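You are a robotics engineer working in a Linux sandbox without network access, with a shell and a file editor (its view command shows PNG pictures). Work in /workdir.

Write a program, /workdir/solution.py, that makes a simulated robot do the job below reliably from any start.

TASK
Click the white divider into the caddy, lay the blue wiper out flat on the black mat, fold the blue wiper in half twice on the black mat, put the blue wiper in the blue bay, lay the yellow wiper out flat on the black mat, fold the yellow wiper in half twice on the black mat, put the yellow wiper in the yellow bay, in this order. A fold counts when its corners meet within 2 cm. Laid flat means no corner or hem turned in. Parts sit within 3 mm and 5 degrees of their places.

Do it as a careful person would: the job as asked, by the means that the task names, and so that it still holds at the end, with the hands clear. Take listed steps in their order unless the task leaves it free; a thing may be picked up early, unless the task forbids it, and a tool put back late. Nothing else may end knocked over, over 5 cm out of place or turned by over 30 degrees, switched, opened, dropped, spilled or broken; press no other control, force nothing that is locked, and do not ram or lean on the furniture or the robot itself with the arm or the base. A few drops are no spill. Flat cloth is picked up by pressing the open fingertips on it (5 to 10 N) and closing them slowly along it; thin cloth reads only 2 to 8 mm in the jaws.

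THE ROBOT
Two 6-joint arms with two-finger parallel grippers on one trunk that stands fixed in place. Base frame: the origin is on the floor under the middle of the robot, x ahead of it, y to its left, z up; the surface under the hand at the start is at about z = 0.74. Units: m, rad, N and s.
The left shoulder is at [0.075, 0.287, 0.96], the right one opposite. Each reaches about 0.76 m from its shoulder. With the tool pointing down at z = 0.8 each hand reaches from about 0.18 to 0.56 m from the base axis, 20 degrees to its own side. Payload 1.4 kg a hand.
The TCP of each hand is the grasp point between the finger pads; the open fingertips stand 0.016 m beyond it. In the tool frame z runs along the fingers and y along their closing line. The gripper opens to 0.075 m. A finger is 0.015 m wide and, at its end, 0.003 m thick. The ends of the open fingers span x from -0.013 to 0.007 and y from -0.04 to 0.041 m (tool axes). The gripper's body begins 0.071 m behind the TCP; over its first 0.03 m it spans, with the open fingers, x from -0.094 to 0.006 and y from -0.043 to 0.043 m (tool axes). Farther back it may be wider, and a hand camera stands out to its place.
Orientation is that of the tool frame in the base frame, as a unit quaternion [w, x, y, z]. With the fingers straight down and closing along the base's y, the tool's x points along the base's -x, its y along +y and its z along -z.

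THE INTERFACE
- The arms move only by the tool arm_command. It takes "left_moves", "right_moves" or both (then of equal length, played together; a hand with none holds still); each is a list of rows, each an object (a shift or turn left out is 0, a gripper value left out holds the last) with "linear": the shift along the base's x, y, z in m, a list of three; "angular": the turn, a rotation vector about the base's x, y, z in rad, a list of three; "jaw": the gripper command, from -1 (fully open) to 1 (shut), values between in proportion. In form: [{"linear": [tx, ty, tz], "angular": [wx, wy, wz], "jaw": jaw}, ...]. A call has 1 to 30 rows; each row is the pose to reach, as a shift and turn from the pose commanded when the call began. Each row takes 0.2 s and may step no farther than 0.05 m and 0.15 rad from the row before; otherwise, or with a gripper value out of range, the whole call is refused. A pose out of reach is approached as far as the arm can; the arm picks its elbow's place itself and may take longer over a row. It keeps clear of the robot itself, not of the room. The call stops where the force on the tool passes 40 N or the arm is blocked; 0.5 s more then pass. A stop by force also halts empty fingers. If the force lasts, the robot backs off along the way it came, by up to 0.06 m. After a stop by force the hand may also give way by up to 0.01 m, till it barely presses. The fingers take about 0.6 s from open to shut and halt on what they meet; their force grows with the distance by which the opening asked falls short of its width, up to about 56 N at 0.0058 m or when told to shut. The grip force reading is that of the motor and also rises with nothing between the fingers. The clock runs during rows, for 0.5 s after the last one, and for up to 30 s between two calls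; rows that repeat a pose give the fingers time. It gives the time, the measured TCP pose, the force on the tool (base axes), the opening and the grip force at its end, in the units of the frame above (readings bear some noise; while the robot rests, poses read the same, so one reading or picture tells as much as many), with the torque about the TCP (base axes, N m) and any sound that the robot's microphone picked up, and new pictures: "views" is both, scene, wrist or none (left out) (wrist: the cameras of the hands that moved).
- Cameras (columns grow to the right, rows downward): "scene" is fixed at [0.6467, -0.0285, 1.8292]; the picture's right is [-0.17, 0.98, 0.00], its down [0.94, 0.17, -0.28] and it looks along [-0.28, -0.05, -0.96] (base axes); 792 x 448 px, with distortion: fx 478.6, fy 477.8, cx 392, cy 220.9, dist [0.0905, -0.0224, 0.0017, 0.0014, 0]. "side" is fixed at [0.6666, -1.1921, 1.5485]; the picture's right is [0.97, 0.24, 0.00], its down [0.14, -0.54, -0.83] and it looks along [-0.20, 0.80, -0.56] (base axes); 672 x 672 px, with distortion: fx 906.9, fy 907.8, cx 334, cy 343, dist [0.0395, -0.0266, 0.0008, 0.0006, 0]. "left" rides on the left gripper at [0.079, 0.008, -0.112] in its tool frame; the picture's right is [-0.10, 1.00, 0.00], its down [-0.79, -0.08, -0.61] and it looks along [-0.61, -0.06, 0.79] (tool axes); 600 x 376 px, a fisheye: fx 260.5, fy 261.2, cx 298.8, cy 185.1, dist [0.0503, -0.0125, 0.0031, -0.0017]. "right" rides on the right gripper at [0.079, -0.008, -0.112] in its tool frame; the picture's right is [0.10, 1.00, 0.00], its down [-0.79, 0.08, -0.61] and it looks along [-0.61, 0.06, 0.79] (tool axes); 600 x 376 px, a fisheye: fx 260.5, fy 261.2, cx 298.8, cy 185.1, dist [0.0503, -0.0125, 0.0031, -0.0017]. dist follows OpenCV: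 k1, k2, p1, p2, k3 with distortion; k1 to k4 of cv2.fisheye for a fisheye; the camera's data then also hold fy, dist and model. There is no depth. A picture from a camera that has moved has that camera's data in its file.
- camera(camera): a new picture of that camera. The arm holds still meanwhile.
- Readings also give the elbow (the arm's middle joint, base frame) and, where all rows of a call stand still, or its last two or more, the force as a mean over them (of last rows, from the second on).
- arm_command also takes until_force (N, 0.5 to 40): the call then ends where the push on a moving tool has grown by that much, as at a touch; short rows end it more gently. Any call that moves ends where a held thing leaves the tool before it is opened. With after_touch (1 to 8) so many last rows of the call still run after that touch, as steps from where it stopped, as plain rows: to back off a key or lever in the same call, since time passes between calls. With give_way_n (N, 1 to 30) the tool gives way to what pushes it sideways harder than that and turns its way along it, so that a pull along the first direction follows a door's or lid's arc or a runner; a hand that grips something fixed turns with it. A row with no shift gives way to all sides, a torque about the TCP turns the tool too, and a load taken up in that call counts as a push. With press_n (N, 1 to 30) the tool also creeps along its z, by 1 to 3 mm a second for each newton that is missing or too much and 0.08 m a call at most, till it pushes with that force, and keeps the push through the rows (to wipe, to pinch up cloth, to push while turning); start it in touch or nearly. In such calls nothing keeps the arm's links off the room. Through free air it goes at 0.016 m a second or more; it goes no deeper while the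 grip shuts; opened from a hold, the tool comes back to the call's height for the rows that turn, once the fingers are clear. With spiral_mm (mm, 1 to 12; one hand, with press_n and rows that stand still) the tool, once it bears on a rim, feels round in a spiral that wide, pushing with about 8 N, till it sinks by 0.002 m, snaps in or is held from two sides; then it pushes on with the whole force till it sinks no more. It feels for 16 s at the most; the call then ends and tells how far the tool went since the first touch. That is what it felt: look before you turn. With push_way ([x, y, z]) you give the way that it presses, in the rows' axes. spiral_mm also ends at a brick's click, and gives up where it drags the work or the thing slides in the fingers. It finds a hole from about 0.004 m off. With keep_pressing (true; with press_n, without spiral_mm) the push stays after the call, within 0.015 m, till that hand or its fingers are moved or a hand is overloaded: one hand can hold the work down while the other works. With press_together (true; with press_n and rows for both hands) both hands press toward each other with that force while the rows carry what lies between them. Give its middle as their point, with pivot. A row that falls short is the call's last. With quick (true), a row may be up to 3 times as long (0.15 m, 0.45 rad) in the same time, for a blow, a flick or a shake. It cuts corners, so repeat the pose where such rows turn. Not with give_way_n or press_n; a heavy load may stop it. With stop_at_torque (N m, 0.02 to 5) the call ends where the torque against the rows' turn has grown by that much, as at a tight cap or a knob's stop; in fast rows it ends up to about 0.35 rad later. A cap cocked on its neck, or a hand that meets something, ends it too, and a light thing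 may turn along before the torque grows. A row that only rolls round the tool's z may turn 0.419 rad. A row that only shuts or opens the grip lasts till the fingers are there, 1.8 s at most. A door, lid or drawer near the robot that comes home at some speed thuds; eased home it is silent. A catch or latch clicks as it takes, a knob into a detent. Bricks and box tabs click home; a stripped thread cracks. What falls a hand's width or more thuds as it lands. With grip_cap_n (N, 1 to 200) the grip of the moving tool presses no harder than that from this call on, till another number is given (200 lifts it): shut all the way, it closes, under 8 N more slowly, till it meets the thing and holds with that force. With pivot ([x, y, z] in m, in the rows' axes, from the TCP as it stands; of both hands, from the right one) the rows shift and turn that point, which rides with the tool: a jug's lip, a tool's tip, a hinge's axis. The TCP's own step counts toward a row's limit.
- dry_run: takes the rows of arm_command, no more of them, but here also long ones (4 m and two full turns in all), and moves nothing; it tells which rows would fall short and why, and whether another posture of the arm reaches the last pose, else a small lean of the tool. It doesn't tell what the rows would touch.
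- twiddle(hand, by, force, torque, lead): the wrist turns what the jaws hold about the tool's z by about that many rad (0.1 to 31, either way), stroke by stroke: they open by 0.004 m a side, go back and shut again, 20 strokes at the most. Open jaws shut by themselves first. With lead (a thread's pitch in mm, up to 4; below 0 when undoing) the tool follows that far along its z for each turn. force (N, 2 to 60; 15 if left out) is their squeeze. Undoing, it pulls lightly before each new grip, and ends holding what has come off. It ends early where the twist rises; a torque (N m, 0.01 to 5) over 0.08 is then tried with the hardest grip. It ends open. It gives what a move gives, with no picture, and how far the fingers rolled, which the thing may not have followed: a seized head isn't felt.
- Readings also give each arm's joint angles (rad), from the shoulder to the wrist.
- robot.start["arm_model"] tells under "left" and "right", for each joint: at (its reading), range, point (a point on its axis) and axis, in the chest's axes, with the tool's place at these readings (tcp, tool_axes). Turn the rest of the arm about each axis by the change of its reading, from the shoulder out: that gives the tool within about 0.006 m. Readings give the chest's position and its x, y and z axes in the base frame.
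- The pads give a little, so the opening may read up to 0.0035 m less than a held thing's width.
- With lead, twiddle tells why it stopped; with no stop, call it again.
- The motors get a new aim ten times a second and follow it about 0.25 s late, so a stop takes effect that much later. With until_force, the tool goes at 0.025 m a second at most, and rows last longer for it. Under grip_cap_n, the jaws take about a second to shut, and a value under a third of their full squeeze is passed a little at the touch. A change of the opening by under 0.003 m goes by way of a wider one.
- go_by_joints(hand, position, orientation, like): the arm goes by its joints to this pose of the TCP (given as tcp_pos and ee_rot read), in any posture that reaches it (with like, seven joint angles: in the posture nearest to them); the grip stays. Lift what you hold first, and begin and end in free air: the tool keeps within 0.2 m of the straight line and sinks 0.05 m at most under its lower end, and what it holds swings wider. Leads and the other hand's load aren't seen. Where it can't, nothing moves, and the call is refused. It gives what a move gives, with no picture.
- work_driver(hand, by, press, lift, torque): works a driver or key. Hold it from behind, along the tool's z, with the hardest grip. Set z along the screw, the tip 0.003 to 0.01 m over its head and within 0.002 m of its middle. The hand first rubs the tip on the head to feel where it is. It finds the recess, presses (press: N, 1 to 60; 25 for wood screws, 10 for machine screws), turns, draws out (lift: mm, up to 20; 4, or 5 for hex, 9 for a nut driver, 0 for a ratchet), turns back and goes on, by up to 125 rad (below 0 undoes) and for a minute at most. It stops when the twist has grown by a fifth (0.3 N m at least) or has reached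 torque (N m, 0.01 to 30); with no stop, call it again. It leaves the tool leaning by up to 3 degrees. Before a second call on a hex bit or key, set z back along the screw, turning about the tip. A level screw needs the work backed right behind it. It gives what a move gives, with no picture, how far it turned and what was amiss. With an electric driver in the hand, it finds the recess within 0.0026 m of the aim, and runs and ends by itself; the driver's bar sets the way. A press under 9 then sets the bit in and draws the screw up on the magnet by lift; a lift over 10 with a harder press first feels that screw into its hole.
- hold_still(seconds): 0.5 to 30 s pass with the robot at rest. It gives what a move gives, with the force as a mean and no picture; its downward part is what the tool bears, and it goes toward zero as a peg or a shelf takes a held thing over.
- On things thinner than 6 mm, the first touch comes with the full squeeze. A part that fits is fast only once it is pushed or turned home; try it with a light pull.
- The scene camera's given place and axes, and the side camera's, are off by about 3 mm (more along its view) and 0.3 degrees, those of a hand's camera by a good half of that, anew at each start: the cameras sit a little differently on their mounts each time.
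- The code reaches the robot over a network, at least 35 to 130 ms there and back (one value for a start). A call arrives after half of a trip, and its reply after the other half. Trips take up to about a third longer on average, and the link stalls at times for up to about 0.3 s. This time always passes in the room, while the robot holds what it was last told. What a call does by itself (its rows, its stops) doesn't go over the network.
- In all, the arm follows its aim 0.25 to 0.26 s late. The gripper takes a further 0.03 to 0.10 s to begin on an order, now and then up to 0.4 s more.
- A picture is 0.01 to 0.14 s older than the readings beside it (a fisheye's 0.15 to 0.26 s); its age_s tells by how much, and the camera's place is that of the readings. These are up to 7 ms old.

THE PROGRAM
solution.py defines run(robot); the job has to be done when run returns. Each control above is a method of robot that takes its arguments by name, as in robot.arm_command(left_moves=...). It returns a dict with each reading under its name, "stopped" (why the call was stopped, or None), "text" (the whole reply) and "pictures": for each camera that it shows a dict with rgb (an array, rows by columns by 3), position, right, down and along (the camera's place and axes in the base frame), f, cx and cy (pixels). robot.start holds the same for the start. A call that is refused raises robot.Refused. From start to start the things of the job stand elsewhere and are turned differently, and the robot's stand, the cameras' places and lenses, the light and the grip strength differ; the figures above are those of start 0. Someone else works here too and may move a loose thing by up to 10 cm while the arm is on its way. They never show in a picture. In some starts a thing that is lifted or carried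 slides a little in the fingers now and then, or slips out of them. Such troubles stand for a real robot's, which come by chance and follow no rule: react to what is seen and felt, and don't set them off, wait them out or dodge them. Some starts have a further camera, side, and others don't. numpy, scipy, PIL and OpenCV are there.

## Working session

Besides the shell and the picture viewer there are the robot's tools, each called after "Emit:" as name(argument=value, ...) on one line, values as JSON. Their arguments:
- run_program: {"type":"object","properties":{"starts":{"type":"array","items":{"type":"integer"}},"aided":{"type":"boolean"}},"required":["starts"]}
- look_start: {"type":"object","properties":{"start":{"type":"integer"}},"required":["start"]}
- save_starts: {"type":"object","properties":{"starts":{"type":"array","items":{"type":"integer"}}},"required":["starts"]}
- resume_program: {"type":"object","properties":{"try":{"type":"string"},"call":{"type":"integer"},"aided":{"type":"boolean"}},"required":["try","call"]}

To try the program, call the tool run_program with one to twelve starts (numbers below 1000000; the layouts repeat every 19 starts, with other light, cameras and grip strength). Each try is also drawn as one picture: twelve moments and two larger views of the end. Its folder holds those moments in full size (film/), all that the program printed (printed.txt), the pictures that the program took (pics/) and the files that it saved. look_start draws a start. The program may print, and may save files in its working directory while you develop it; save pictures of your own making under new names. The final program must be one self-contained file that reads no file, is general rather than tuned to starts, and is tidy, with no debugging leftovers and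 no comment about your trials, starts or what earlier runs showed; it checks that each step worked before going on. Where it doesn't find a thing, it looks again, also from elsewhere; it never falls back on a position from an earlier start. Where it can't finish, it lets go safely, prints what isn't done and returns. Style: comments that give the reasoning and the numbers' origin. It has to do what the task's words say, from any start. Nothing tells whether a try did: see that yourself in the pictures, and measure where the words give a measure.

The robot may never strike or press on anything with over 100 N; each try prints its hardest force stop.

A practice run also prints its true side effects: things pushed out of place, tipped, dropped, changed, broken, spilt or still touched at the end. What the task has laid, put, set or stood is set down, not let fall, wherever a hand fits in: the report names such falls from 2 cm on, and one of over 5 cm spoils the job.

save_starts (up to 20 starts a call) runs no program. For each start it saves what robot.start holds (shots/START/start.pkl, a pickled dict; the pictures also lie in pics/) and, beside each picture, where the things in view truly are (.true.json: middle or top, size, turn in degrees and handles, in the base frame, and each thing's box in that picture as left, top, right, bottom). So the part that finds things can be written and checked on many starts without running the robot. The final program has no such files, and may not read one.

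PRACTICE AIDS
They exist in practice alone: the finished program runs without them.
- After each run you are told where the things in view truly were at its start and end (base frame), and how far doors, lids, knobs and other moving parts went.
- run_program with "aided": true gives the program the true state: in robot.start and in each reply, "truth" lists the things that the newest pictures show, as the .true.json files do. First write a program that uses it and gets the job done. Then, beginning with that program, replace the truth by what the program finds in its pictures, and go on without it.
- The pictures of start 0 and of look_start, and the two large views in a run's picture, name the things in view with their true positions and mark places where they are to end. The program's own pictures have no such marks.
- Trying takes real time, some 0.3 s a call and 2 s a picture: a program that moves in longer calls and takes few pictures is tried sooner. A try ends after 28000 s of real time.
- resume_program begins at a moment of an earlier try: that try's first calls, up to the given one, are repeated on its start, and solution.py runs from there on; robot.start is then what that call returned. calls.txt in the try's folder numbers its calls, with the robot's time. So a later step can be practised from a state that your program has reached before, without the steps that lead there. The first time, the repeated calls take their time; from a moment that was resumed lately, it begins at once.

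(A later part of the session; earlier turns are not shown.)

```bash
cd /workdir; cat parts/85_stow.py; ls parts; cat dev.py; cat build.py
```

```text
class ShakeOut(Handling):
    """Undo a poor fold: hung from a corner of its top ply, the wiper falls open."""

    def run(self):
        hand, quad = self.hand["left"], Quad(self.see())
        if self.outline.share > 0.7:
            return
        corner = quad.corners[2]  # after either fold, the far left one is the cloth's own
        spot = corner + 0.05 * unit(quad.middle - corner)
        self.pinch({"left": hand.pose(self.surface(spot) + PLY * UP, hand.bearing(spot), 10)})
        self.trail("left", WIPER_SIDE * 2 ** 0.5 - 0.05)


class Stow(Handling):
    """Tow the folded wiper by its second crease over the caddy's wall: so it cannot fall open.

    Any grip from above holds only the upper plies, which then run ahead of the rest. So the
    left hand arches the crease, and the right one takes it from the side, one finger under it.
    """

    ROLL = 58  # of the right hand: any flatter, and its body would meet the mat
    HOLD = 0.027  # how far it reaches in over the crease

    def __init__(self, work, colour):
        super().__init__(work, colour)
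        self.crease = -90  # the heading in which the second crease lies from the wiper's middle
        self.bay = self.way = None

    def run(self):
        bench = self.bench
        for _ in range(P.get("stows", 10)):
            cam = self.work.overview()
            bench.find_caddy(cam)
            self.bay, self.way = bench.bay(self.colour), wrap(bench.caddy_angle, 180) - 90
            self.outline, overhang = Outline.find(cam, bench, self.colour), self.overhang(cam)
            DEBUG("stow", self, cam, overhang)
            if not overhang and not self.outline:
                return bench.empty_bays.remove(self.colour)
            try:
                if overhang:
                    self.free(overhang)
                elif self.line_up(Quad(self.outline)):
                    self.take(Quad(self.outline))
                    self.tow()
            except Trouble as trouble:
                print(f"Putting the {self.colour} wiper away: {trouble}; trying again.")
                self.put_down()
        raise Trouble("it is not inside its bay")

    def overhang(self, cam):
        """How far the cloth reaches back over the wall that it is towed across; 0 if it is off it."""
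        view = TopView(cam, self.bay - 0.25, self.bay + 0.25, CADDY_RIM_Z, 0.002)
        points = view.points[morph(cloth_mask(view, self.colour), cv2.MORPH_OPEN, 2)]
        back = (self.bay - points) @ toward(self.way) - CADDY_SIZE[1] / 2
        return back.max() if np.sum((back > 0.004) & (back < 0.01)) > 5 else 0

    def free(self, overhang):
        """Slide cloth that lies across the wall off it, to the side on which most of it lies."""
        wall, inside = -CADDY_SIZE[1] / 2, WIPER_SIDE / 2 - overhang
        stroke = (wall + inside - 0.04, 0.05) if inside > 0.06 else (wall - overhang + 0.02, -0.26)
        self.outline = None
        self.slide({"right": self.along("right", self.bay + np.outer(stroke, toward(self.way)))})

    def line_up(self, quad):
        """Whether it lies before its bay with the crease ahead. If not, it is slid there."""
        self.crease += wrap(quad.angle - self.crease, 90)
        self.crease = self.way + wrap(self.crease - self.way)
        wall = self.bay - CADDY_SIZE[1] / 2 * toward(self.way)
        # Both hands have to reach it, and the right one needs 15 cm between crease and wall.
        y = np.clip(quad.middle[1], max(-0.02, wall[1] + 0.24), 0.1)
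        leeway = P["slope"] * (y - wall[1])
        place = np.array([np.clip(np.clip(quad.middle[0], wall[0] - leeway, wall[0] + leeway),
                                  0.34, 0.5), y, MAT_Z])
        angle = wrap(heading(wall - place) - self.crease)
        print("TEST stage", round(angle), quad.middle - place)
        if abs(angle) < P["askew"] and norm(quad.middle - place) < 0.035:
            return True
        if quad.middle[1] < -0.12:  # out of the left hand's reach: draw it back by its tail
            tail = 0.04 * unit(place - quad.middle)
            self.slide({"right": self.along("right", [quad.middle + tail, place + tail])})
        else:
            spots = quad.middle + np.outer([0.065, -0.065], toward(90 - angle / 2))
            self.turn(quad.middle, place, spots, angle)
            self.crease += angle
        return False

    def take(self, quad):
        arms, out, gap = self.arms, toward(self.crease), 0.045
        edge = at(quad.corners[np.argsort(quad.corners @ out)[2:]].mean(0), MAT_Z)
        arching = [OPEN, 0.068, 0.061, 0.055]  # that raises the lowest ply by about 15 mm
        self.touch({"left": self.hand["left"].leaning(edge - self.HOLD * out + 3 * PLY * UP,
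                                                      tool(self.crease, 32))}, OPEN, 7)
        arms.stay(["left"], arching[1:] + arching[-1:], press_n=7)
        turn = tool(self.crease + 90, 0, -self.ROLL)
        upward = turn.apply([0, 1, 0])  # from the lower finger to the upper one
        start = edge + 0.03 * out + upward * gap / 2
        need(arms.travel({"right": (start + 0.05 * (out + UP), turn)}, gap=gap, views="wrist"),
             "a hand could not get there")
        arms.look("right")
        need(arms.move({"right": [(start + height * UP, turn) for height in (0.023, 0.009)]},
                       speed=0.06), "a hand was blocked")
        arms.stay(["right"], [None] * 6, press_n=2)
        tip, turn = arms.commanded["right"]
        goal = start - (0.028 + self.HOLD) * out
        need(arms.glide({"right": (tip + at(goal - arms.where("right")[0], 0), turn)},
                        speed=0.03, press_n=2, rest=1), "a hand was blocked")
        DEBUG("under", self)
        arms.stay(["left"], arching[-2::-1] + [OPEN], press_n=7)
        tip, turn = arms.commanded["right"]
        arms.play({"right": [(tip - upward * (gap - now) / 2, turn, now)
                             for now in (*np.linspace(gap, 0, 7)[1:], 0, 0)]})
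        self.withdraw("left")
        self.work.park(["left"])
        DEBUG("scooped", self, ["right"])
        print("TEST hold", (arms.where("right")[0] - edge) * 1e3)
        self.check_grip(["right"])

    def tow(self):
        hand, way, held = self.hand["right"], toward(self.way), self.arms.where("right")[0]
        # It swings round behind the hand like a trailer, on a curve that leaves along the
        # crease's heading and ends square to the wall.
        gate = self.bay - 0.15 * way
        reach = norm(gate - held) / 3
        knots = np.array([held, held + reach * toward(self.crease), gate - reach * way, gate])
        stations = [(np.array([(1 - t) ** 3, 3 * t * (1 - t) ** 2, 3 * t * t * (1 - t), t ** 3]) @ knots,
                     0.03 + 0.03 * t ** 3, mix(self.crease, self.way, t), mix(self.ROLL, P["sroll"][0], t))
                    for t in np.linspace(0, 1, 8)]
        # Over the wall, the hand rights itself, so that the crease can go nearly to the far wall.
        stations += [(self.bay + ahead * way, height, self.way, roll) for ahead, height, roll in
                     ((-0.11, 0.07, P["sroll"][0]), (-0.03, 0.07, P["sroll"][1]), (0.03, 0.045, P["sroll"][2]), (P["far"], 0.025, P["sroll"][2]))]
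        poses = [hand.leaning(at(place, CADDY_FLOOR_Z + height), tool(crease + 90, 0, -roll))
                 for place, height, crease, roll in stations]
        self.carry({"right": poses[:9]}, speed=0.06, views="wrist")
        self.crease = self.way
        cam = self.arms.look("right")
        print("TEST caddy", len(fit_level(cam, self.bench.caddy_landmarks(cam["position"]), self.bench.caddy)[2]))
        DEBUG("wall", self)
        self.carry({"right": poses[9:]}, speed=0.06, rest=2)
        DEBUG("in", self)
        self.arms.stay(["right"], [0.008, 0.016, 0.016])
        self.withdraw("right")


def fold_neatly(work, colour):
    for _ in range(P.get("tries", 5)):
        LayFlat(work, colour).run()
        try:
            return Fold(work, colour).run()
        except Trouble as trouble:
            print(f"Folding the {colour} wiper: {trouble}; starting over.")
        shake = ShakeOut(work, colour)
        for _ in range(3):
            shake.put_down()
            try:
                shake.run()
                break
            except Trouble as trouble:
                print(f"Unfolding the {colour} wiper: {trouble}.")
    raise Trouble("its corners do not meet")


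def run(robot):
    steps = [("click the divider in", lambda: DividerStep(work).run())]
    for colour in BAYS:
        steps += [(f"lay out and fold the {colour} wiper", lambda c=colour: fold_neatly(work, c)),
                  (f"put the {colour} wiper in its bay", lambda c=colour: Stow(work, c).run())]
    work = None
    try:
        work = Workplace(robot)
        while steps:
            steps[0][1]()
            print("Done:", steps.pop(0)[0])
    except (Trouble, robot.Refused) as trouble:
        print(f"Giving up: {trouble}. Not done: {'; '.join(name for name, _ in steps)}.")
        if work:
            Handling(work, None).put_down()
            work.park()
10_geometry.py
20_landmarks.py
30_arms.py
40_bench.py
50_divider.py
60_outline.py
70_handling.py
75_flat.py
80_fold.py
85_stow.py
"""Development layer: loads the parts, logs to log.txt, keeps the truth."""
import glob, time, os, re, builtins, pickle, traceback
for _f in sorted(glob.glob('/workdir/parts/*.py')): exec(compile(open(_f).read(),_f,'exec'))
A=np.array
np.set_printoptions(suppress=True,linewidth=200,precision=4)
_log=None
def print(*a):
    global _log
    if _log is None: _log=open('log.txt','w')
    builtins.print(*a,file=_log,flush=True)
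TRUTH={}
class Spy:
    def __init__(s,robot): s.r=robot; s.start=robot.start; s.Refused=robot.Refused; s.n=0; s.t=robot.start.get('t',0); s.keep(robot.start)
    def keep(s,r):
        for x in r.get('truth',[]): TRUTH[x['name']]=x
    def __getattr__(s,name):
        def f(**kw):
            t0=time.time(); r=getattr(s.r,name)(**kw); s.n+=1; s.keep(r)
            if name=='arm_command':
                who='/'.join(x.name for x in traceback.extract_stack()[:-1] if x.name not in('play','g','<module>','_run_code','_run_module_as_main','run','move'))[-26:]
                o=''
                for h in HANDS:
                    if h+'_moves' in kw: o+=' | %s %s F%s gap %.1f g%.0f'%(h[0],r[h+'_tcp_pos'],r.get(h+'_mean force',r[h+'_force']),r[h+'_finger_gap']*1e3,r[h+'_grasp_force'])
                print('#%d %s t%.0f(+%.1f)'%(s.n,who,r['t'],r['t']-s.t)+o); s.t=r['t']
                for l in r['text'].split('\n'):
                    if not l.startswith(('t:','left_','right_','chest','left joints','right joints','stops so far')): print('      >>',l[:170])
            return r
        return f
_learn=Hand.learn
def learn(s,tip,turn,e,sp):
    g=s.error(tip,turn); _learn(s,tip,turn,e,sp); n=s.error(tip,turn)
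    print('   look',s.name[0],np.degrees(n[:3]).round(1),(n[3:]*1e3).round(1),'change',np.degrees(n[:3]-g[:3]).round(1),((n-g)[3:]*1e3).round(1),'sd %.1f'%(np.sqrt(np.diag(sp)[3:].max())*1e3))
Hand.learn=learn
def guard(f):
    def g(robot):
        try: f(Spy(robot))
        except Exception: print(traceback.format_exc()); builtins.print('EXC')
    return g
def seed(): return int(re.search(r'start(\d+)',os.getcwd()).group(1))
def own(name): return A(TRUTH[name+' wiper']['own_corners'])
def show(n):
    t=TRUTH.get(n+' wiper')
    if t: print('   TRUTH',n,t['own_corners'],t['lies_open'],t['top_z'])
_n=[0]
def save(im,label=''):
    im=np.ascontiguousarray(np.clip(im,0,255).astype(np.uint8)); cv2.putText(im,label,(4,im.shape[0]-6),0,0.45,(255,255,255),1)
    _n[0]+=1; cv2.imwrite('s%03d.png'%_n[0],im[:,:,::-1]); print('SNAP',_n[0],label)
import json
def d_mask(f,name):
    v=(f[...,2]-f[...,0])/(f[...,2]+f[...,0]+20); return v>0.25 if name=='blue' else v<-0.38
def runno(): return int(re.search(r'(\d+)_start',os.getcwd()).group(1))
def must(ok):
    if not ok: raise Trouble('short')
def fix_start(robot):
    if 'arm_model' not in robot.start: robot.start['arm_model']=pickle.load(open('/workdir/shots/%d/start.pkl'%(seed()%19),'rb'))['arm_model']
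def spread(C): return max(norm(A(p)-q) for p in C for q in C)*1e3
HOOK={}
def DEBUG(what,s,*a):
    if what in HOOK: HOOK[what](s,*a)
LAST=[None]; _ov=Workplace.overview
def ov(s): LAST[0]=_ov(s); return LAST[0]
Workplace.overview=ov
def rec(s,label,im=None,**kw):
    t=TRUTH.get('%s wiper'%s.colour); _n[0]+=1; d=dict(i=_n[0],l=label,col=s.colour,call=s.arms.robot.n,t=s.arms.reply['t'],gap=[s.arms.gap(h) for h in HANDS],sq=[s.arms.squeeze(h) for h in HANDS],**kw)
    if t: d.update(C=A(t['own_corners'])+s.bench.mat-TRUTH['black mat']['top'],open=t['lies_open'],top=t['top_z'])
    if im is not None: d['im']='p%03d.jpg'%_n[0]; cv2.imwrite(d['im'],np.clip(im,0,255).astype(np.uint8)[...,::-1],[1,92])
    with open('rec.jsonl','a') as f: f.write(json.dumps(d,default=lambda x:np.round(x,4).tolist())+'\n')
    print('REC',_n[0],label)
def keep(s,c,label):
    pickle.dump((dict(c,rgb=np.clip(c['rgb'],0,255).astype(np.uint8)),dict(TRUTH),s.bench.__dict__),open('k%03d_%s_%s.pkl'%(_n[0],s.colour,label),'wb'))
def top(s,m=None,r=0.25,px=300):
    m=s.bench.mat+[0,0.03+0.15*(s.outline is not None and s.outline.middle[1]>s.bench.mat[1]+0.2),0] if m is None else m
    v=TopView(LAST[0],m-r,m+r,0.746,2*r/px); im=np.clip(v.rgb,0,255).astype(np.uint8)
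    if s.colour+' wiper' in TRUTH:
        for p in own(s.colour)+s.bench.mat-TRUTH['black mat']['top']: cv2.circle(im,tuple(np.round(v.cell(p)).astype(int)),1,(255,0,0),-1)
    return im
_see=Handling.see
def see(s):
    o=_see(s)
    if isinstance(s,(LayFlat,ShakeOut)): q=Quad(o); rec(s,'see',top(s),share=o.share,sides=q.sides,blunt=q.bluntness,wav=q.waviness,Q=q.corners); keep(s,LAST[0],'see')
    return o
Handling.see=see
def quadrec(l,r): return lambda s,q:(rec(s,l,top(s,q.middle,r),share=s.outline.share,sides=q.sides,blunt=q.bluntness,wav=q.waviness,Q=q.corners,angle=q.angle),keep(s,LAST[0],l))
def wrist(l,h='right',crop=np.s_[20:320,130:470]): return lambda s,*a:rec(s,l,s.arms.picture(h)['rgb'][crop]*1.3,tip=s.arms.where(h)[0])
def _scooped(s,G):
    for h in G:
        if s.arms.gap(h)<0.0008 or isinstance(s,Stow): rec(s,'scoop_'+h[0],s.arms.picture(h)['rgb'][20:320,130:470]*1.3)
def sidepic(s,l,h='right'):
    rec(s,l,s.arms.picture(h)['rgb'][0:376,60:540]*1.3,tip=s.arms.where(h)[0])
    try: c=s.arms.picture('side'); t=s.arms.where(h)[0]; x,y=np.clip(project(c,at(t,(t[2]+0.74)/2)+[0.05,0,0]),110,560).astype(int); rec(s,l+'S',c['rgb'][y-110:y+110,x-110:x+110]*1.3)
    except Exception: pass
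def swung(s,h,cam,k):
    im=cam['rgb']*1.3; cv2.circle(im,tuple(project(cam,at(k,0.7455)).round().astype(int)),2,(255,0,0),-1); rec(s,'swung',im[:,60:540],tip=cam['hand'][0],k=k); keep(s,cam,'swung')
def _pinching(s,poses):
    if isinstance(s,Fold):
        for h in HANDS: rec(s,'pinching_'+h[0],tip=s.arms.where(h)[0],yaw=tool_angles(s.arms.where(h)[1]))
HOOK.update(flat=quadrec('flat',0.19),fold1=lambda s,h:rec(s,'fold1',hand=h,tip=s.arms.where(h)[0]),swung=swung,down=lambda s,h:rec(s,'down',tip=s.arms.where(h)[0]),fold2=quadrec('fold2',0.12),scooped=_scooped,
    pinching=_pinching,wall=wrist('wall'),under=wrist('under'),stow=lambda s,c,oh:(rec(s,'stow',top(s,s.bay+[0,0.15,0],0.28),oh=oh,bay=s.bay),keep(s,c,'stow')))
HOOK['in']=lambda s:rec(s,'in')
whole=run
def lab(robot,variants,**kw):
    """the variant goes by start and colour"""
    P.update(most=0.2,tries=1,rounds=14,stows=5); P.update(kw); base=dict(P); w=Workplace(robot); DividerStep(w).run()
    for k,col in enumerate(BAYS):
        i=(seed()+k*(1+seed()//len(variants)%max(len(variants)-1,1)))%len(variants); P.update(base); P.update(variants[i]); print('VARIANT',col,i)
        try: fold_neatly(w,col); Stow(w,col).run(); print('Done:',col)
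        except Trouble as t: print('Giving up:',t); return
def bed(robot,cls,col='blue',**kw):
    fix_start(robot); P.update(kw); s=cls(Workplace(robot),col)
    if col=='yellow': s.bench.empty_bays.remove('blue')
    return s
"""Concatenate the parts into a self-contained solution.py."""
import glob,re,sys
s=''.join(open(f).read() for f in sorted(glob.glob('/workdir/parts/*.py')))
s=''.join(l for l in s.splitlines(True) if not re.match(r'\s*(print\("TEST|DEBUG\()',l))
s=re.sub(r'\n{4,}','\n\n\n',s).rstrip()+'\n'
open('/workdir/solution.py','w').write(s); compile(s,'s','exec'); print(len(s.splitlines()),'lines; long:',sum(len(l)>100 for l in s.splitlines()))
```

```bash
cd /workdir; cat parts/75_flat.py parts/60_outline.py
```

```text
class LayFlat(Handling):
    """Hang the wiper from the two ends of a hem, draw it out over the mat, and smooth it."""

    HEMS = ([2, 1], [3, 0])  # the far and the near one, by the left and right hand's corners
    DIAGONALS = ([2, 0], [3, 1])

    def __init__(self, work, colour):
        super().__init__(work, colour)
        self.place = None
        self.best_share = 0
        self.gripped = self.HEMS[0]
        self.tried = []  # outward headings of the hems that have been hung to no avail
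        self.curled, self.unrolled = None, False  # the corners that are to be ironed next
        self.passes = self.retouches = self.squarings = 0

    def run(self):
        for _ in range(P["rounds"]):
            quad = Quad(self.see())
            self.place = self.on_mat(BETWEEN_HANDS, WIPER_SIDE + 0.03, WIPER_SIDE + 0.01)
            print("TEST quad", round(self.outline.share, 3), (quad.sides * 1e3).round(), (quad.bluntness * 1e3).round(), round(quad.waviness * 1e3), round(quad.angle), round(quad.shear * 1e3))
            try:
                # A stroke would iron a large dog-ear in for good; hanging, it falls open.
                if (self.outline.share < 0.85 or quad.waviness > 0.025
                        or quad.bluntness.max() > 0.05):
                    self.spread()
                elif self.smooth(quad):
                    return
            except Trouble as trouble:
                print(f"Laying the {self.colour} wiper flat: {trouble}; trying again.")
                self.put_down()
        raise Trouble("it does not lie flat")

    def spread(self, overturn=False):
        """Hang it from the likeliest hem, or first tow that hem to where both hands reach it."""
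        self.curled, self.unrolled, self.retouches, self.squarings = None, False, 0, 0
        if self.outline.share > self.best_share + 0.08:
            self.best_share, self.tried = self.outline.share, []
        options = []
        for doubt, first, second in self.outline.hems()[:6]:
            held, out = self.hem_grips(first, second), heading(second.tip - first.tip) - 90
            effort = 6 if not held else sum(grip.tilt + 80 - abs(yaw)
                                            for grip, yaw, _ in held.values()) / 70
            repeats = sum(abs(wrap(out - before)) < 45 for before in self.tried)
            options.append((doubt + effort + 7 * repeats, first, second, held, out))
        for _, first, second, held, out in sorted(options, key=lambda option: option[0]):
            if held:
                turned = self.hang(held, overturn) - out
            elif norm(self.outline.middle - self.place) < 0.1 and abs(wrap(out, 180)) > 30:
                turned = self.swivel(-wrap(out, 180))
            else:
                turned = self.tow(first, second)
            if turned is not None:
                self.tried = [before + turned for before in self.tried + [out] * bool(held)]
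                break
        else:
            self.fetch()
        self.missed.clear()

    def fetch(self):
        """With no corner to be had, lift it by any fold and trail it across the mat."""
        outline = self.outline
        name = min(HANDS, key=lambda name: norm(self.hand[name].base - outline.middle))
        hand, inner = self.hand[name], outline.view.points[outline.depth > 0.5 * min(outline.depth.max(), 0.05)]
        spot = self.surface(inner[norm(inner - mix(self.place, hand.base, 0.3), axis=1).argmin()])
        print("TEST fetch", name, spot)
        self.pinch({name: hand.pose(spot, hand.bearing(spot), 10)})
        self.trail(name, 0.3)

    def smooth(self, quad):
        """Whether the opened wiper lies flat and square. If not, it gets the stroke it needs.

        A corner that has been gripped tends to roll under. Stroked outward it would roll on, so
        the cloth is first drawn away from it, which unrolls it, and only then is it pressed flat.
        """
        blunt = quad.bluntness.max() > min(quad.bluntness.min() + 0.012, 0.025) + 0.002 * self.passes ** 2
        slack = max(WIPER_SIDE - quad.sides.min(), quad.waviness - 0.003) > 0.009 + 0.002 * self.passes
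        if (self.retouches or not P['iron']) and self.unrolled and not (blunt or slack):
            self.curled, self.unrolled = None, False
        if not self.curled and (blunt or slack or not self.lies_on_mat(quad)):
            self.passes, self.retouches = self.passes + 1, self.retouches + 1
            worst = np.argmax(quad.bluntness if blunt else norm(quad.corners - self.place, axis=1))
            self.curled = self.HEMS[worst in (0, 3)]
        if self.retouches > 4 or (self.unrolled and quad.sides.min() < WIPER_SIDE - 0.026):
            self.spread()
        elif self.curled:
            drawn = self.HEMS[1 - self.HEMS.index(self.curled)]
            away = unit(quad.middle - quad.corners[self.curled].mean(0))
            beyond = (quad.middle - self.place) @ away
            if self.unrolled:
                square = rectangle(quad.middle, WIPER_SIDE, WIPER_SIDE, quad.angle)
                shift = (quad.corners - square)[drawn].mean(0) - max(0.006, beyond - 0.02) * away
                self.stroke(quad, self.curled, square + shift,
                            quad.bluntness.argmax() if blunt and self.retouches else None)
                self.curled = None
            else:
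                self.stroke(quad, drawn, rectangle(self.place + np.clip(beyond + 0.035, 0.01, 0.05) * away,
                                                   WIPER_SIDE + 0.005, WIPER_SIDE + 0.005, 0))
            self.unrolled = not self.unrolled
        elif abs(quad.shear - P["shear"]) > 0.005 and self.squarings < 2:
            # The weave shears easily and stays so: stretch the shorter diagonal.
            self.squarings += 1
            stretch = 1 + (abs(quad.shear - P["shear"]) + P["spring"]) / 2 / WIPER_SIDE
            pair = self.DIAGONALS[int(quad.shear > P["shear"])]
            fixed = quad.corners[pair[pair[1] in self.gripped]] if P["still"] else quad.middle
            self.stroke(quad, pair, mix(fixed, quad.corners, stretch + P["still"] * 0.008 / 0.4))
        else:
            return True
        return False

    def stroke(self, quad, pair, goals, raised=None):
        """Slide two corners to their goals, pressing so near the tips that these are ironed."""
        paths, marks, run_ups = {}, {}, {}
        for name, i in zip(HANDS, pair):
            spot, shift = quad.corners[i] - (0.012 if i == raised else P['inset'] if i in self.gripped else 0.024) * toward(quad.outs[i]), at(goals[i] - quad.corners[i], 0)
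            # Rubbing on the mat, the soft arm stays behind by up to a centimetre.
            paths[name] = self.along(name, [spot, spot + shift + unit(shift) * min(0.003 + norm(shift), 0.01)])
            if i == raised:
                run_ups[name] = -0.04 * toward(quad.outs[i])
            else:
                marks[name] = quad.corners[i], quad.outs[i]
        print("TEST smooth", pair + [9] * len(run_ups), ((goals - quad.corners)[pair, :2] * 1e3).round().tolist())
        self.slide(paths, marks=marks, run_ups=run_ups)

    def corner_grips(self, name, corner, tilts=(10, 20, 30)):
        """The scoops with which a hand can take a corner: over either edge, or over its tip."""
        if sum(norm(pin - corner.tip) < 0.055 for pin in self.missed) >= 3:
            return
        for skew, bite, aside in ((-45, BITE, -P["off"]), (0, P["tipbite"], 0), (45, BITE, P["off"])):
            out = corner.inward + 180 + skew
            pin = self.surface(corner.tip - toward(out) * bite + toward(out + 90) * aside)
            if self.bench.ground(pin + toward(out) * (bite + 0.02)) < self.bench.ground(pin):
                continue  # the sweeping finger would catch on the mat's edge
            for yaw, least in itertools.product((wrap(out + 90), wrap(out - 90)), tilts):
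                tilt = self.hand[name].least_tilt(pin + toward(out) * 0.033, yaw, least)
                if tilt is not None:
                    yield Scoop(pin, out, yaw, tilt, bite)

    def hem_grips(self, first, second):
        """For each hand (scoop, yaw once spread, distance from its corner along the hem), or None."""
        ends = sorted([(first, first.inward - 45), (second, second.inward + 45)],
                      key=lambda end: -end[0].tip[1])
        if ends[0][0].tip[1] - ends[1][0].tip[1] < 0.1:
            return None
        options = [[(grip, wrap(grip.yaw - hem - 90 * SIDE[name]),
                     (grip.pin - corner.tip) @ toward(hem))
                    for grip in self.corner_grips(name, corner)
                    if -1 < wrap(grip.yaw - hem) * SIDE[name] < 91]
                   for name, (corner, hem) in zip(HANDS, ends)]
        pairs = [pair for pair in itertools.product(*options)
                 if hands_apart(grip.shut for grip, _, _ in pair)]
        # Hands that face each other hold the cloth in its own plane, so it hangs without pleats.
        best = min(pairs, key=lambda pair: sum(grip.tilt - abs(yaw) for grip, yaw, _ in pair),
                   default=None)
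        return best and dict(zip(HANDS, best))

    def hang(self, held, overturn):
        grips = {name: grip for name, (grip, _, _) in held.items()}
        left, right = (grips[name].pin for name in HANDS)
        far = np.cross(left - right, self.outline.middle - right)[2] > 0
        way = toward(0 if far != overturn else 180)
        drop = WIPER_SIDE - 0.02  # what hangs below the fingertips
        end = self.place + way * (drop - WIPER_SIDE / 2 + 0.015)

        def path(*stations):
            return {name: [self.hand[name].leaning(
                end + toward(90 * SIDE[name]) * (WIPER_SIDE / 2 - used) - way * back + UP * height,
                tool(yaw, 10)) for back, height in stations] for name, (_, yaw, used) in held.items()}

        print("TEST hang", [(round(yaw), round(grip.tilt)) for grip, yaw, _ in held.values()])
        self.scoop(grips)
        self.carry({name: self.hand[name].leaning(grip.pin + 0.05 * UP, grip.shut[1])
                    for name, grip in grips.items()}, speed=0.1)
        above = (end - self.outline.middle) @ way
        self.carry(path((above, 0.15), (above, drop + 0.03), (drop + 0.04, drop + 0.012)), speed=0.1,
                   rest=4)
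        DEBUG("hung", self)
        self.carry(path((drop - 0.02, drop - 0.016), (0.03, 0.04), (0, RELEASE)), speed=0.08)
        self.let_go(HANDS)
        self.curled = self.gripped = self.HEMS[int(way[0] < 0)]
        return heading(way)

    def swivel(self, angle):
        """Turn it where it lies, pressing at the two ends of a line through its middle."""
        outline = self.outline
        inner = outline.view.points[outline.depth > 0.6 * min(outline.depth.max(), 0.04)]
        spots = [inner[norm(inner - outline.middle - side * 0.1 * toward(90 - angle / 2),
                            axis=1).argmin()] for side in (1, -1)]
        print("TEST swivel", round(angle))
        self.turn(outline.middle, self.place, spots, angle)
        return angle

    def tow(self, first, second):
        """Tow it by one corner, so that the hem trails across the mat between the hands.

        Gives the angle by which that has turned it, or None if neither corner is within reach.
        """
        options, middle = [], self.outline.middle
        goals = TopView.grid(self.place - 0.15, self.place + 0.151, MAT_Z, 0.03).reshape(-1, 3)
        for (corner, other), name in itertools.product(((first, second), (second, first)), HANDS):
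            # The middle follows like a trailer, whose angle to the course dies away on a tractrix.
            pull, length = heading(corner.tip - middle), norm(corner.tip - middle) + 0.03
            askew = wrap(heading((goals - corner.tip).T) - pull)
            turns = askew - 2 * np.degrees(np.arctan(np.tan(np.radians(askew / 2)) * np.exp(
                -norm(goals - corner.tip, axis=1) / length)))
            ends = goals - [length * toward(pull + turn) for turn in turns]
            costs = (np.abs(wrap(heading(corner.tip - other.tip) + turns - 90, 180))
                     + 500 * norm(ends - self.place, axis=1) + 2 * np.maximum(np.abs(askew) - 60, 0))
            for grip in self.corner_grips(name, corner, (10,)):
                for i in np.argsort(costs)[:25]:
                    tilt = self.hand[name].least_tilt(goals[i], grip.yaw + turns[i])
                    if tilt is not None:
                        skew = abs(wrap(grip.out - corner.inward - 180))
                        options.append((costs[i] + grip.tilt + (tilt + P["skew"] * skew) / 2, name, grip,
                                        goals[i], turns[i]))
                        break
        if not options:
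            return None
        _, name, grip, goal, turn = min(options, key=lambda option: option[0])
        print("TEST tow", name, round(grip.yaw), round(grip.tilt), goal[:2], round(turn))
        self.scoop({name: grip})
        self.carry({name: [self.hand[name].pose(mix(grip.pin, goal, share ** 2) + 0.02 * UP,
                                                grip.yaw + share * turn)
                           for share in np.linspace(0, 1, 4)]}, speed=0.1)
        self.let_go([name])
        return turn


# ----------------------------------------------------------------------------------------------
# Seeing a wiper: a square of stiffish cloth, known by its colour and read by its outline.
# ----------------------------------------------------------------------------------------------

WIPER_SIDE, PLY = 0.285, 0.0025


def hue(view, colour):
    """How much of the colour each point has: in grey levels, and as 1 for cloth, 0 for the mat."""
    red, _, blue = np.moveaxis(cv2.GaussianBlur(view.rgb, (0, 0), 1), -1, 0)
    tint, usual = (blue - red, 0.44) if colour == "blue" else (red - blue, 0.66)
    return tint, tint / (blue + red + 20) / usual


def cloth_mask(view, colour):
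    """Where a top view shows the colour, with the border halfway through the lens's blur."""
    tint, share = hue(view, colour)
    rough, blur = share > 0.57, round(0.003 / view.pitch)
    border = morph(rough, cv2.MORPH_GRADIENT, blur)
    full = cv2.dilate(tint, np.ones((2 * blur + 5,) * 2))
    return np.where(border, tint > 0.45 * full, rough) & view.seen


class Corner:
    """A corner of an outline, with the directions in which its two edges leave it."""

    def __init__(self, points, index):
        # The edges are read from 6 to 24 mm off the corner, where the lens has not rounded them.
        edges = [points[(index + s * np.arange(3, 13)) % len(points)] for s in (1, -1)]
        self.ahead, self.back = (unit(np.polyfit(np.arange(10), e, 1)[0]) for e in edges)
        self.index, self.tip = index, points[index]
        self.angle = (heading(self.back) - heading(self.ahead)) % 360
        self.inward = heading(self.ahead) + self.angle / 2
        normals = np.cross(UP, [self.ahead, self.back])
        offsets = [(e - self.tip) @ n for e, n in zip(edges, normals)]
        beyond = np.linalg.lstsq(normals, np.mean(offsets, 1), rcond=0.2)[0]
        self.tip = self.tip + beyond
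        # A corner of the cloth itself is square and pointed; the end of a pleat is round.
        self.doubt = (((self.angle - 90) / 22) ** 2 + (max(norm(beyond) - 0.002, 0) / 0.003) ** 2
                      + (np.std(offsets, 1).max() / 0.0008) ** 2)


class Outline:
    """What shows of a wiper from above."""

    STEP = 0.002

    def __init__(self, view, mask):
        self.view, self.mask = view, mask
        self.share = mask.sum() * (view.pitch / WIPER_SIDE) ** 2  # 1 when it lies flat
        self.middle = view.points[mask].mean(0)
        self.depth = cv2.distanceTransform(mask.astype(np.uint8), cv2.DIST_L2, 5) * view.pitch
        contours, _ = cv2.findContours(mask.astype(np.uint8), cv2.RETR_EXTERNAL,
                                       cv2.CHAIN_APPROX_NONE)
        ring = gaussian_filter1d(view.place(max(contours, key=len)), 1.5, axis=0, mode="wrap")
        way = np.cumsum(norm(ring - np.roll(ring, 1, axis=0), axis=1))
        self.points = np.column_stack([np.interp(np.arange(0, way[-1], self.STEP), way, axis,
                                                 period=way[-1]) for axis in ring.T])
        ahead, back = (np.roll(self.points, s, axis=0) - self.points for s in (-8, 8))
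        self.bend = wrap(heading(ahead.T) - heading(-back.T))  # anticlockwise: above 0 if convex
        peaks = (self.bend == maximum_filter1d(self.bend, 15, mode="wrap")) & (self.bend > 35)
        self.corners = [Corner(self.points, index) for index in np.flatnonzero(peaks)]

    @classmethod
    def find(cls, cam, bench, colour):
        """The wiper-sized patch of the colour nearest to the mat, outside the caddy, or None."""
        low, high = BENCH_LOW, BENCH_HIGH
        for pitch in (0.003, 0.001):
            view = TopView(cam, low, high, MAT_Z + PLY, pitch)
            mask = cloth_mask(view, colour) & (depth_inside(bench.caddy_outline(), view.points) < 0)
            _, labels = cv2.connectedComponents(morph(mask, cv2.MORPH_OPEN, 2).astype(np.uint8))
            shares = np.bincount(labels.ravel())[1:] * (pitch / WIPER_SIDE) ** 2
            sized = 1 + np.flatnonzero((shares > 0.08) & (shares < 1.2))
            distances = [norm(view.points[labels == label].mean(0) - bench.mat) for label in sized]
            if min(distances, default=1) > 0.6:  # beyond that, it is somebody else's cloth
                return None
            patch = labels == sized[np.argmin(distances)]
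            low, high = view.points[patch].min(0) - 0.06, view.points[patch].max(0) + 0.06
        return cls(view, binary_fill_holes(patch))

    def hems(self):
        """(doubt, corner, next corner) for stretches that may be a whole hem, likeliest first."""
        found = []
        for first, second in itertools.permutations(self.corners, 2):
            steps = (second.index - first.index) % len(self.points)
            short = WIPER_SIDE - steps * self.STEP  # waves take up some of its length
            if -0.03 < short < 0.15:
                bend = np.roll(self.bend, -first.index)[10:steps - 9]
                kinks = (min(bend.min(), 0) / 30) ** 2 + (max(bend.max(), 0) / 60) ** 2
                found.append((first.doubt + second.doubt + kinks + (short / 0.06) ** 2,
                              first, second))
        return sorted(found, key=lambda hem: hem[0])


class Quad:
    """The four-cornered figure that a spread or folded wiper's outline makes.

    Its corners run anticlockwise: near right, far right, far left, near left.
    """

    def __init__(self, outline):
        points = outline.points
        middle, size, angle = cv2.minAreaRect(points[:, :2].astype(np.float32))
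        corners = np.roll(rectangle(at(middle, points[0, 2]), *size, angle),
                          round(angle / 90), axis=0)
        for _ in range(2):
            corners = np.array([meeting(points, corner, corners[[i - 1, i - 3]] - corner,
                                        (0.022, 0.07))  # far enough off to skip a turned-in tip
                                for i, corner in enumerate(corners)])
        self.corners, self.middle = corners, corners.mean(0)
        edges = np.roll(corners, -1, axis=0) - corners
        self.sides = norm(edges, axis=1)
        self.shear = (norm(corners[2] - corners[0]) - norm(corners[3] - corners[1])) / 2 ** 0.5
        self.angle = np.average(wrap(heading(edges.T) - [0, 90, 180, 270]), weights=self.sides)
        apart = norm(points[:, None] - corners, axis=-1)
        self.outs = self.angle + np.array([-135, -45, 45, 135])
        outs = np.array([toward(out) for out in self.outs])
        reach, aside = points @ outs.T, points @ np.cross(UP, outs).T
        # The outline's width 5 mm short of each tip: 15 mm with blur, twice that if turned in.
        self.bluntness = np.ma.array(aside, mask=reach < reach.max(0) - 0.005).ptp(0).filled()
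        self.waviness = np.abs(depth_inside(corners, points[apart.min(1) > 0.025])).max(initial=0)


def meeting(points, corner, ways, span):
    """Where two edges meet that leave about corner in these directions, read over span from it."""
    normals, offsets = [], []
    for along in map(unit, ways):
        across = np.cross(UP, along)
        s, t = (points - corner) @ along, (points - corner) @ across
        near = (s > span[0]) & (s < span[1]) & (np.abs(t) < 0.8 * s)
        slope, offset = np.polyfit(s[near], t[near], 1) if near.sum() > 9 else (0, 0)
        normals.append(across - np.clip(slope, -0.5, 0.5) * along)
        offsets.append(offset)
    return corner + np.linalg.lstsq(normals, offsets, rcond=None)[0]


def corner_in(cam, colour, guess, out):
    """The tip of the cloth's corner that points in the heading out, within 6 cm of guess."""
    view = TopView(cam, guess - 0.06, guess + 0.06, MAT_Z + PLY, 0.001)
    _, share = hue(view, colour)  # in a hand's shadow it falls to a third
    points = view.points[morph((share > 0.33) & view.seen, cv2.MORPH_OPEN, 1)]
    need(len(points) > 100, "it has been moved")
    return points[np.argsort(points @ toward(out))[-3:]].mean(0)
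```

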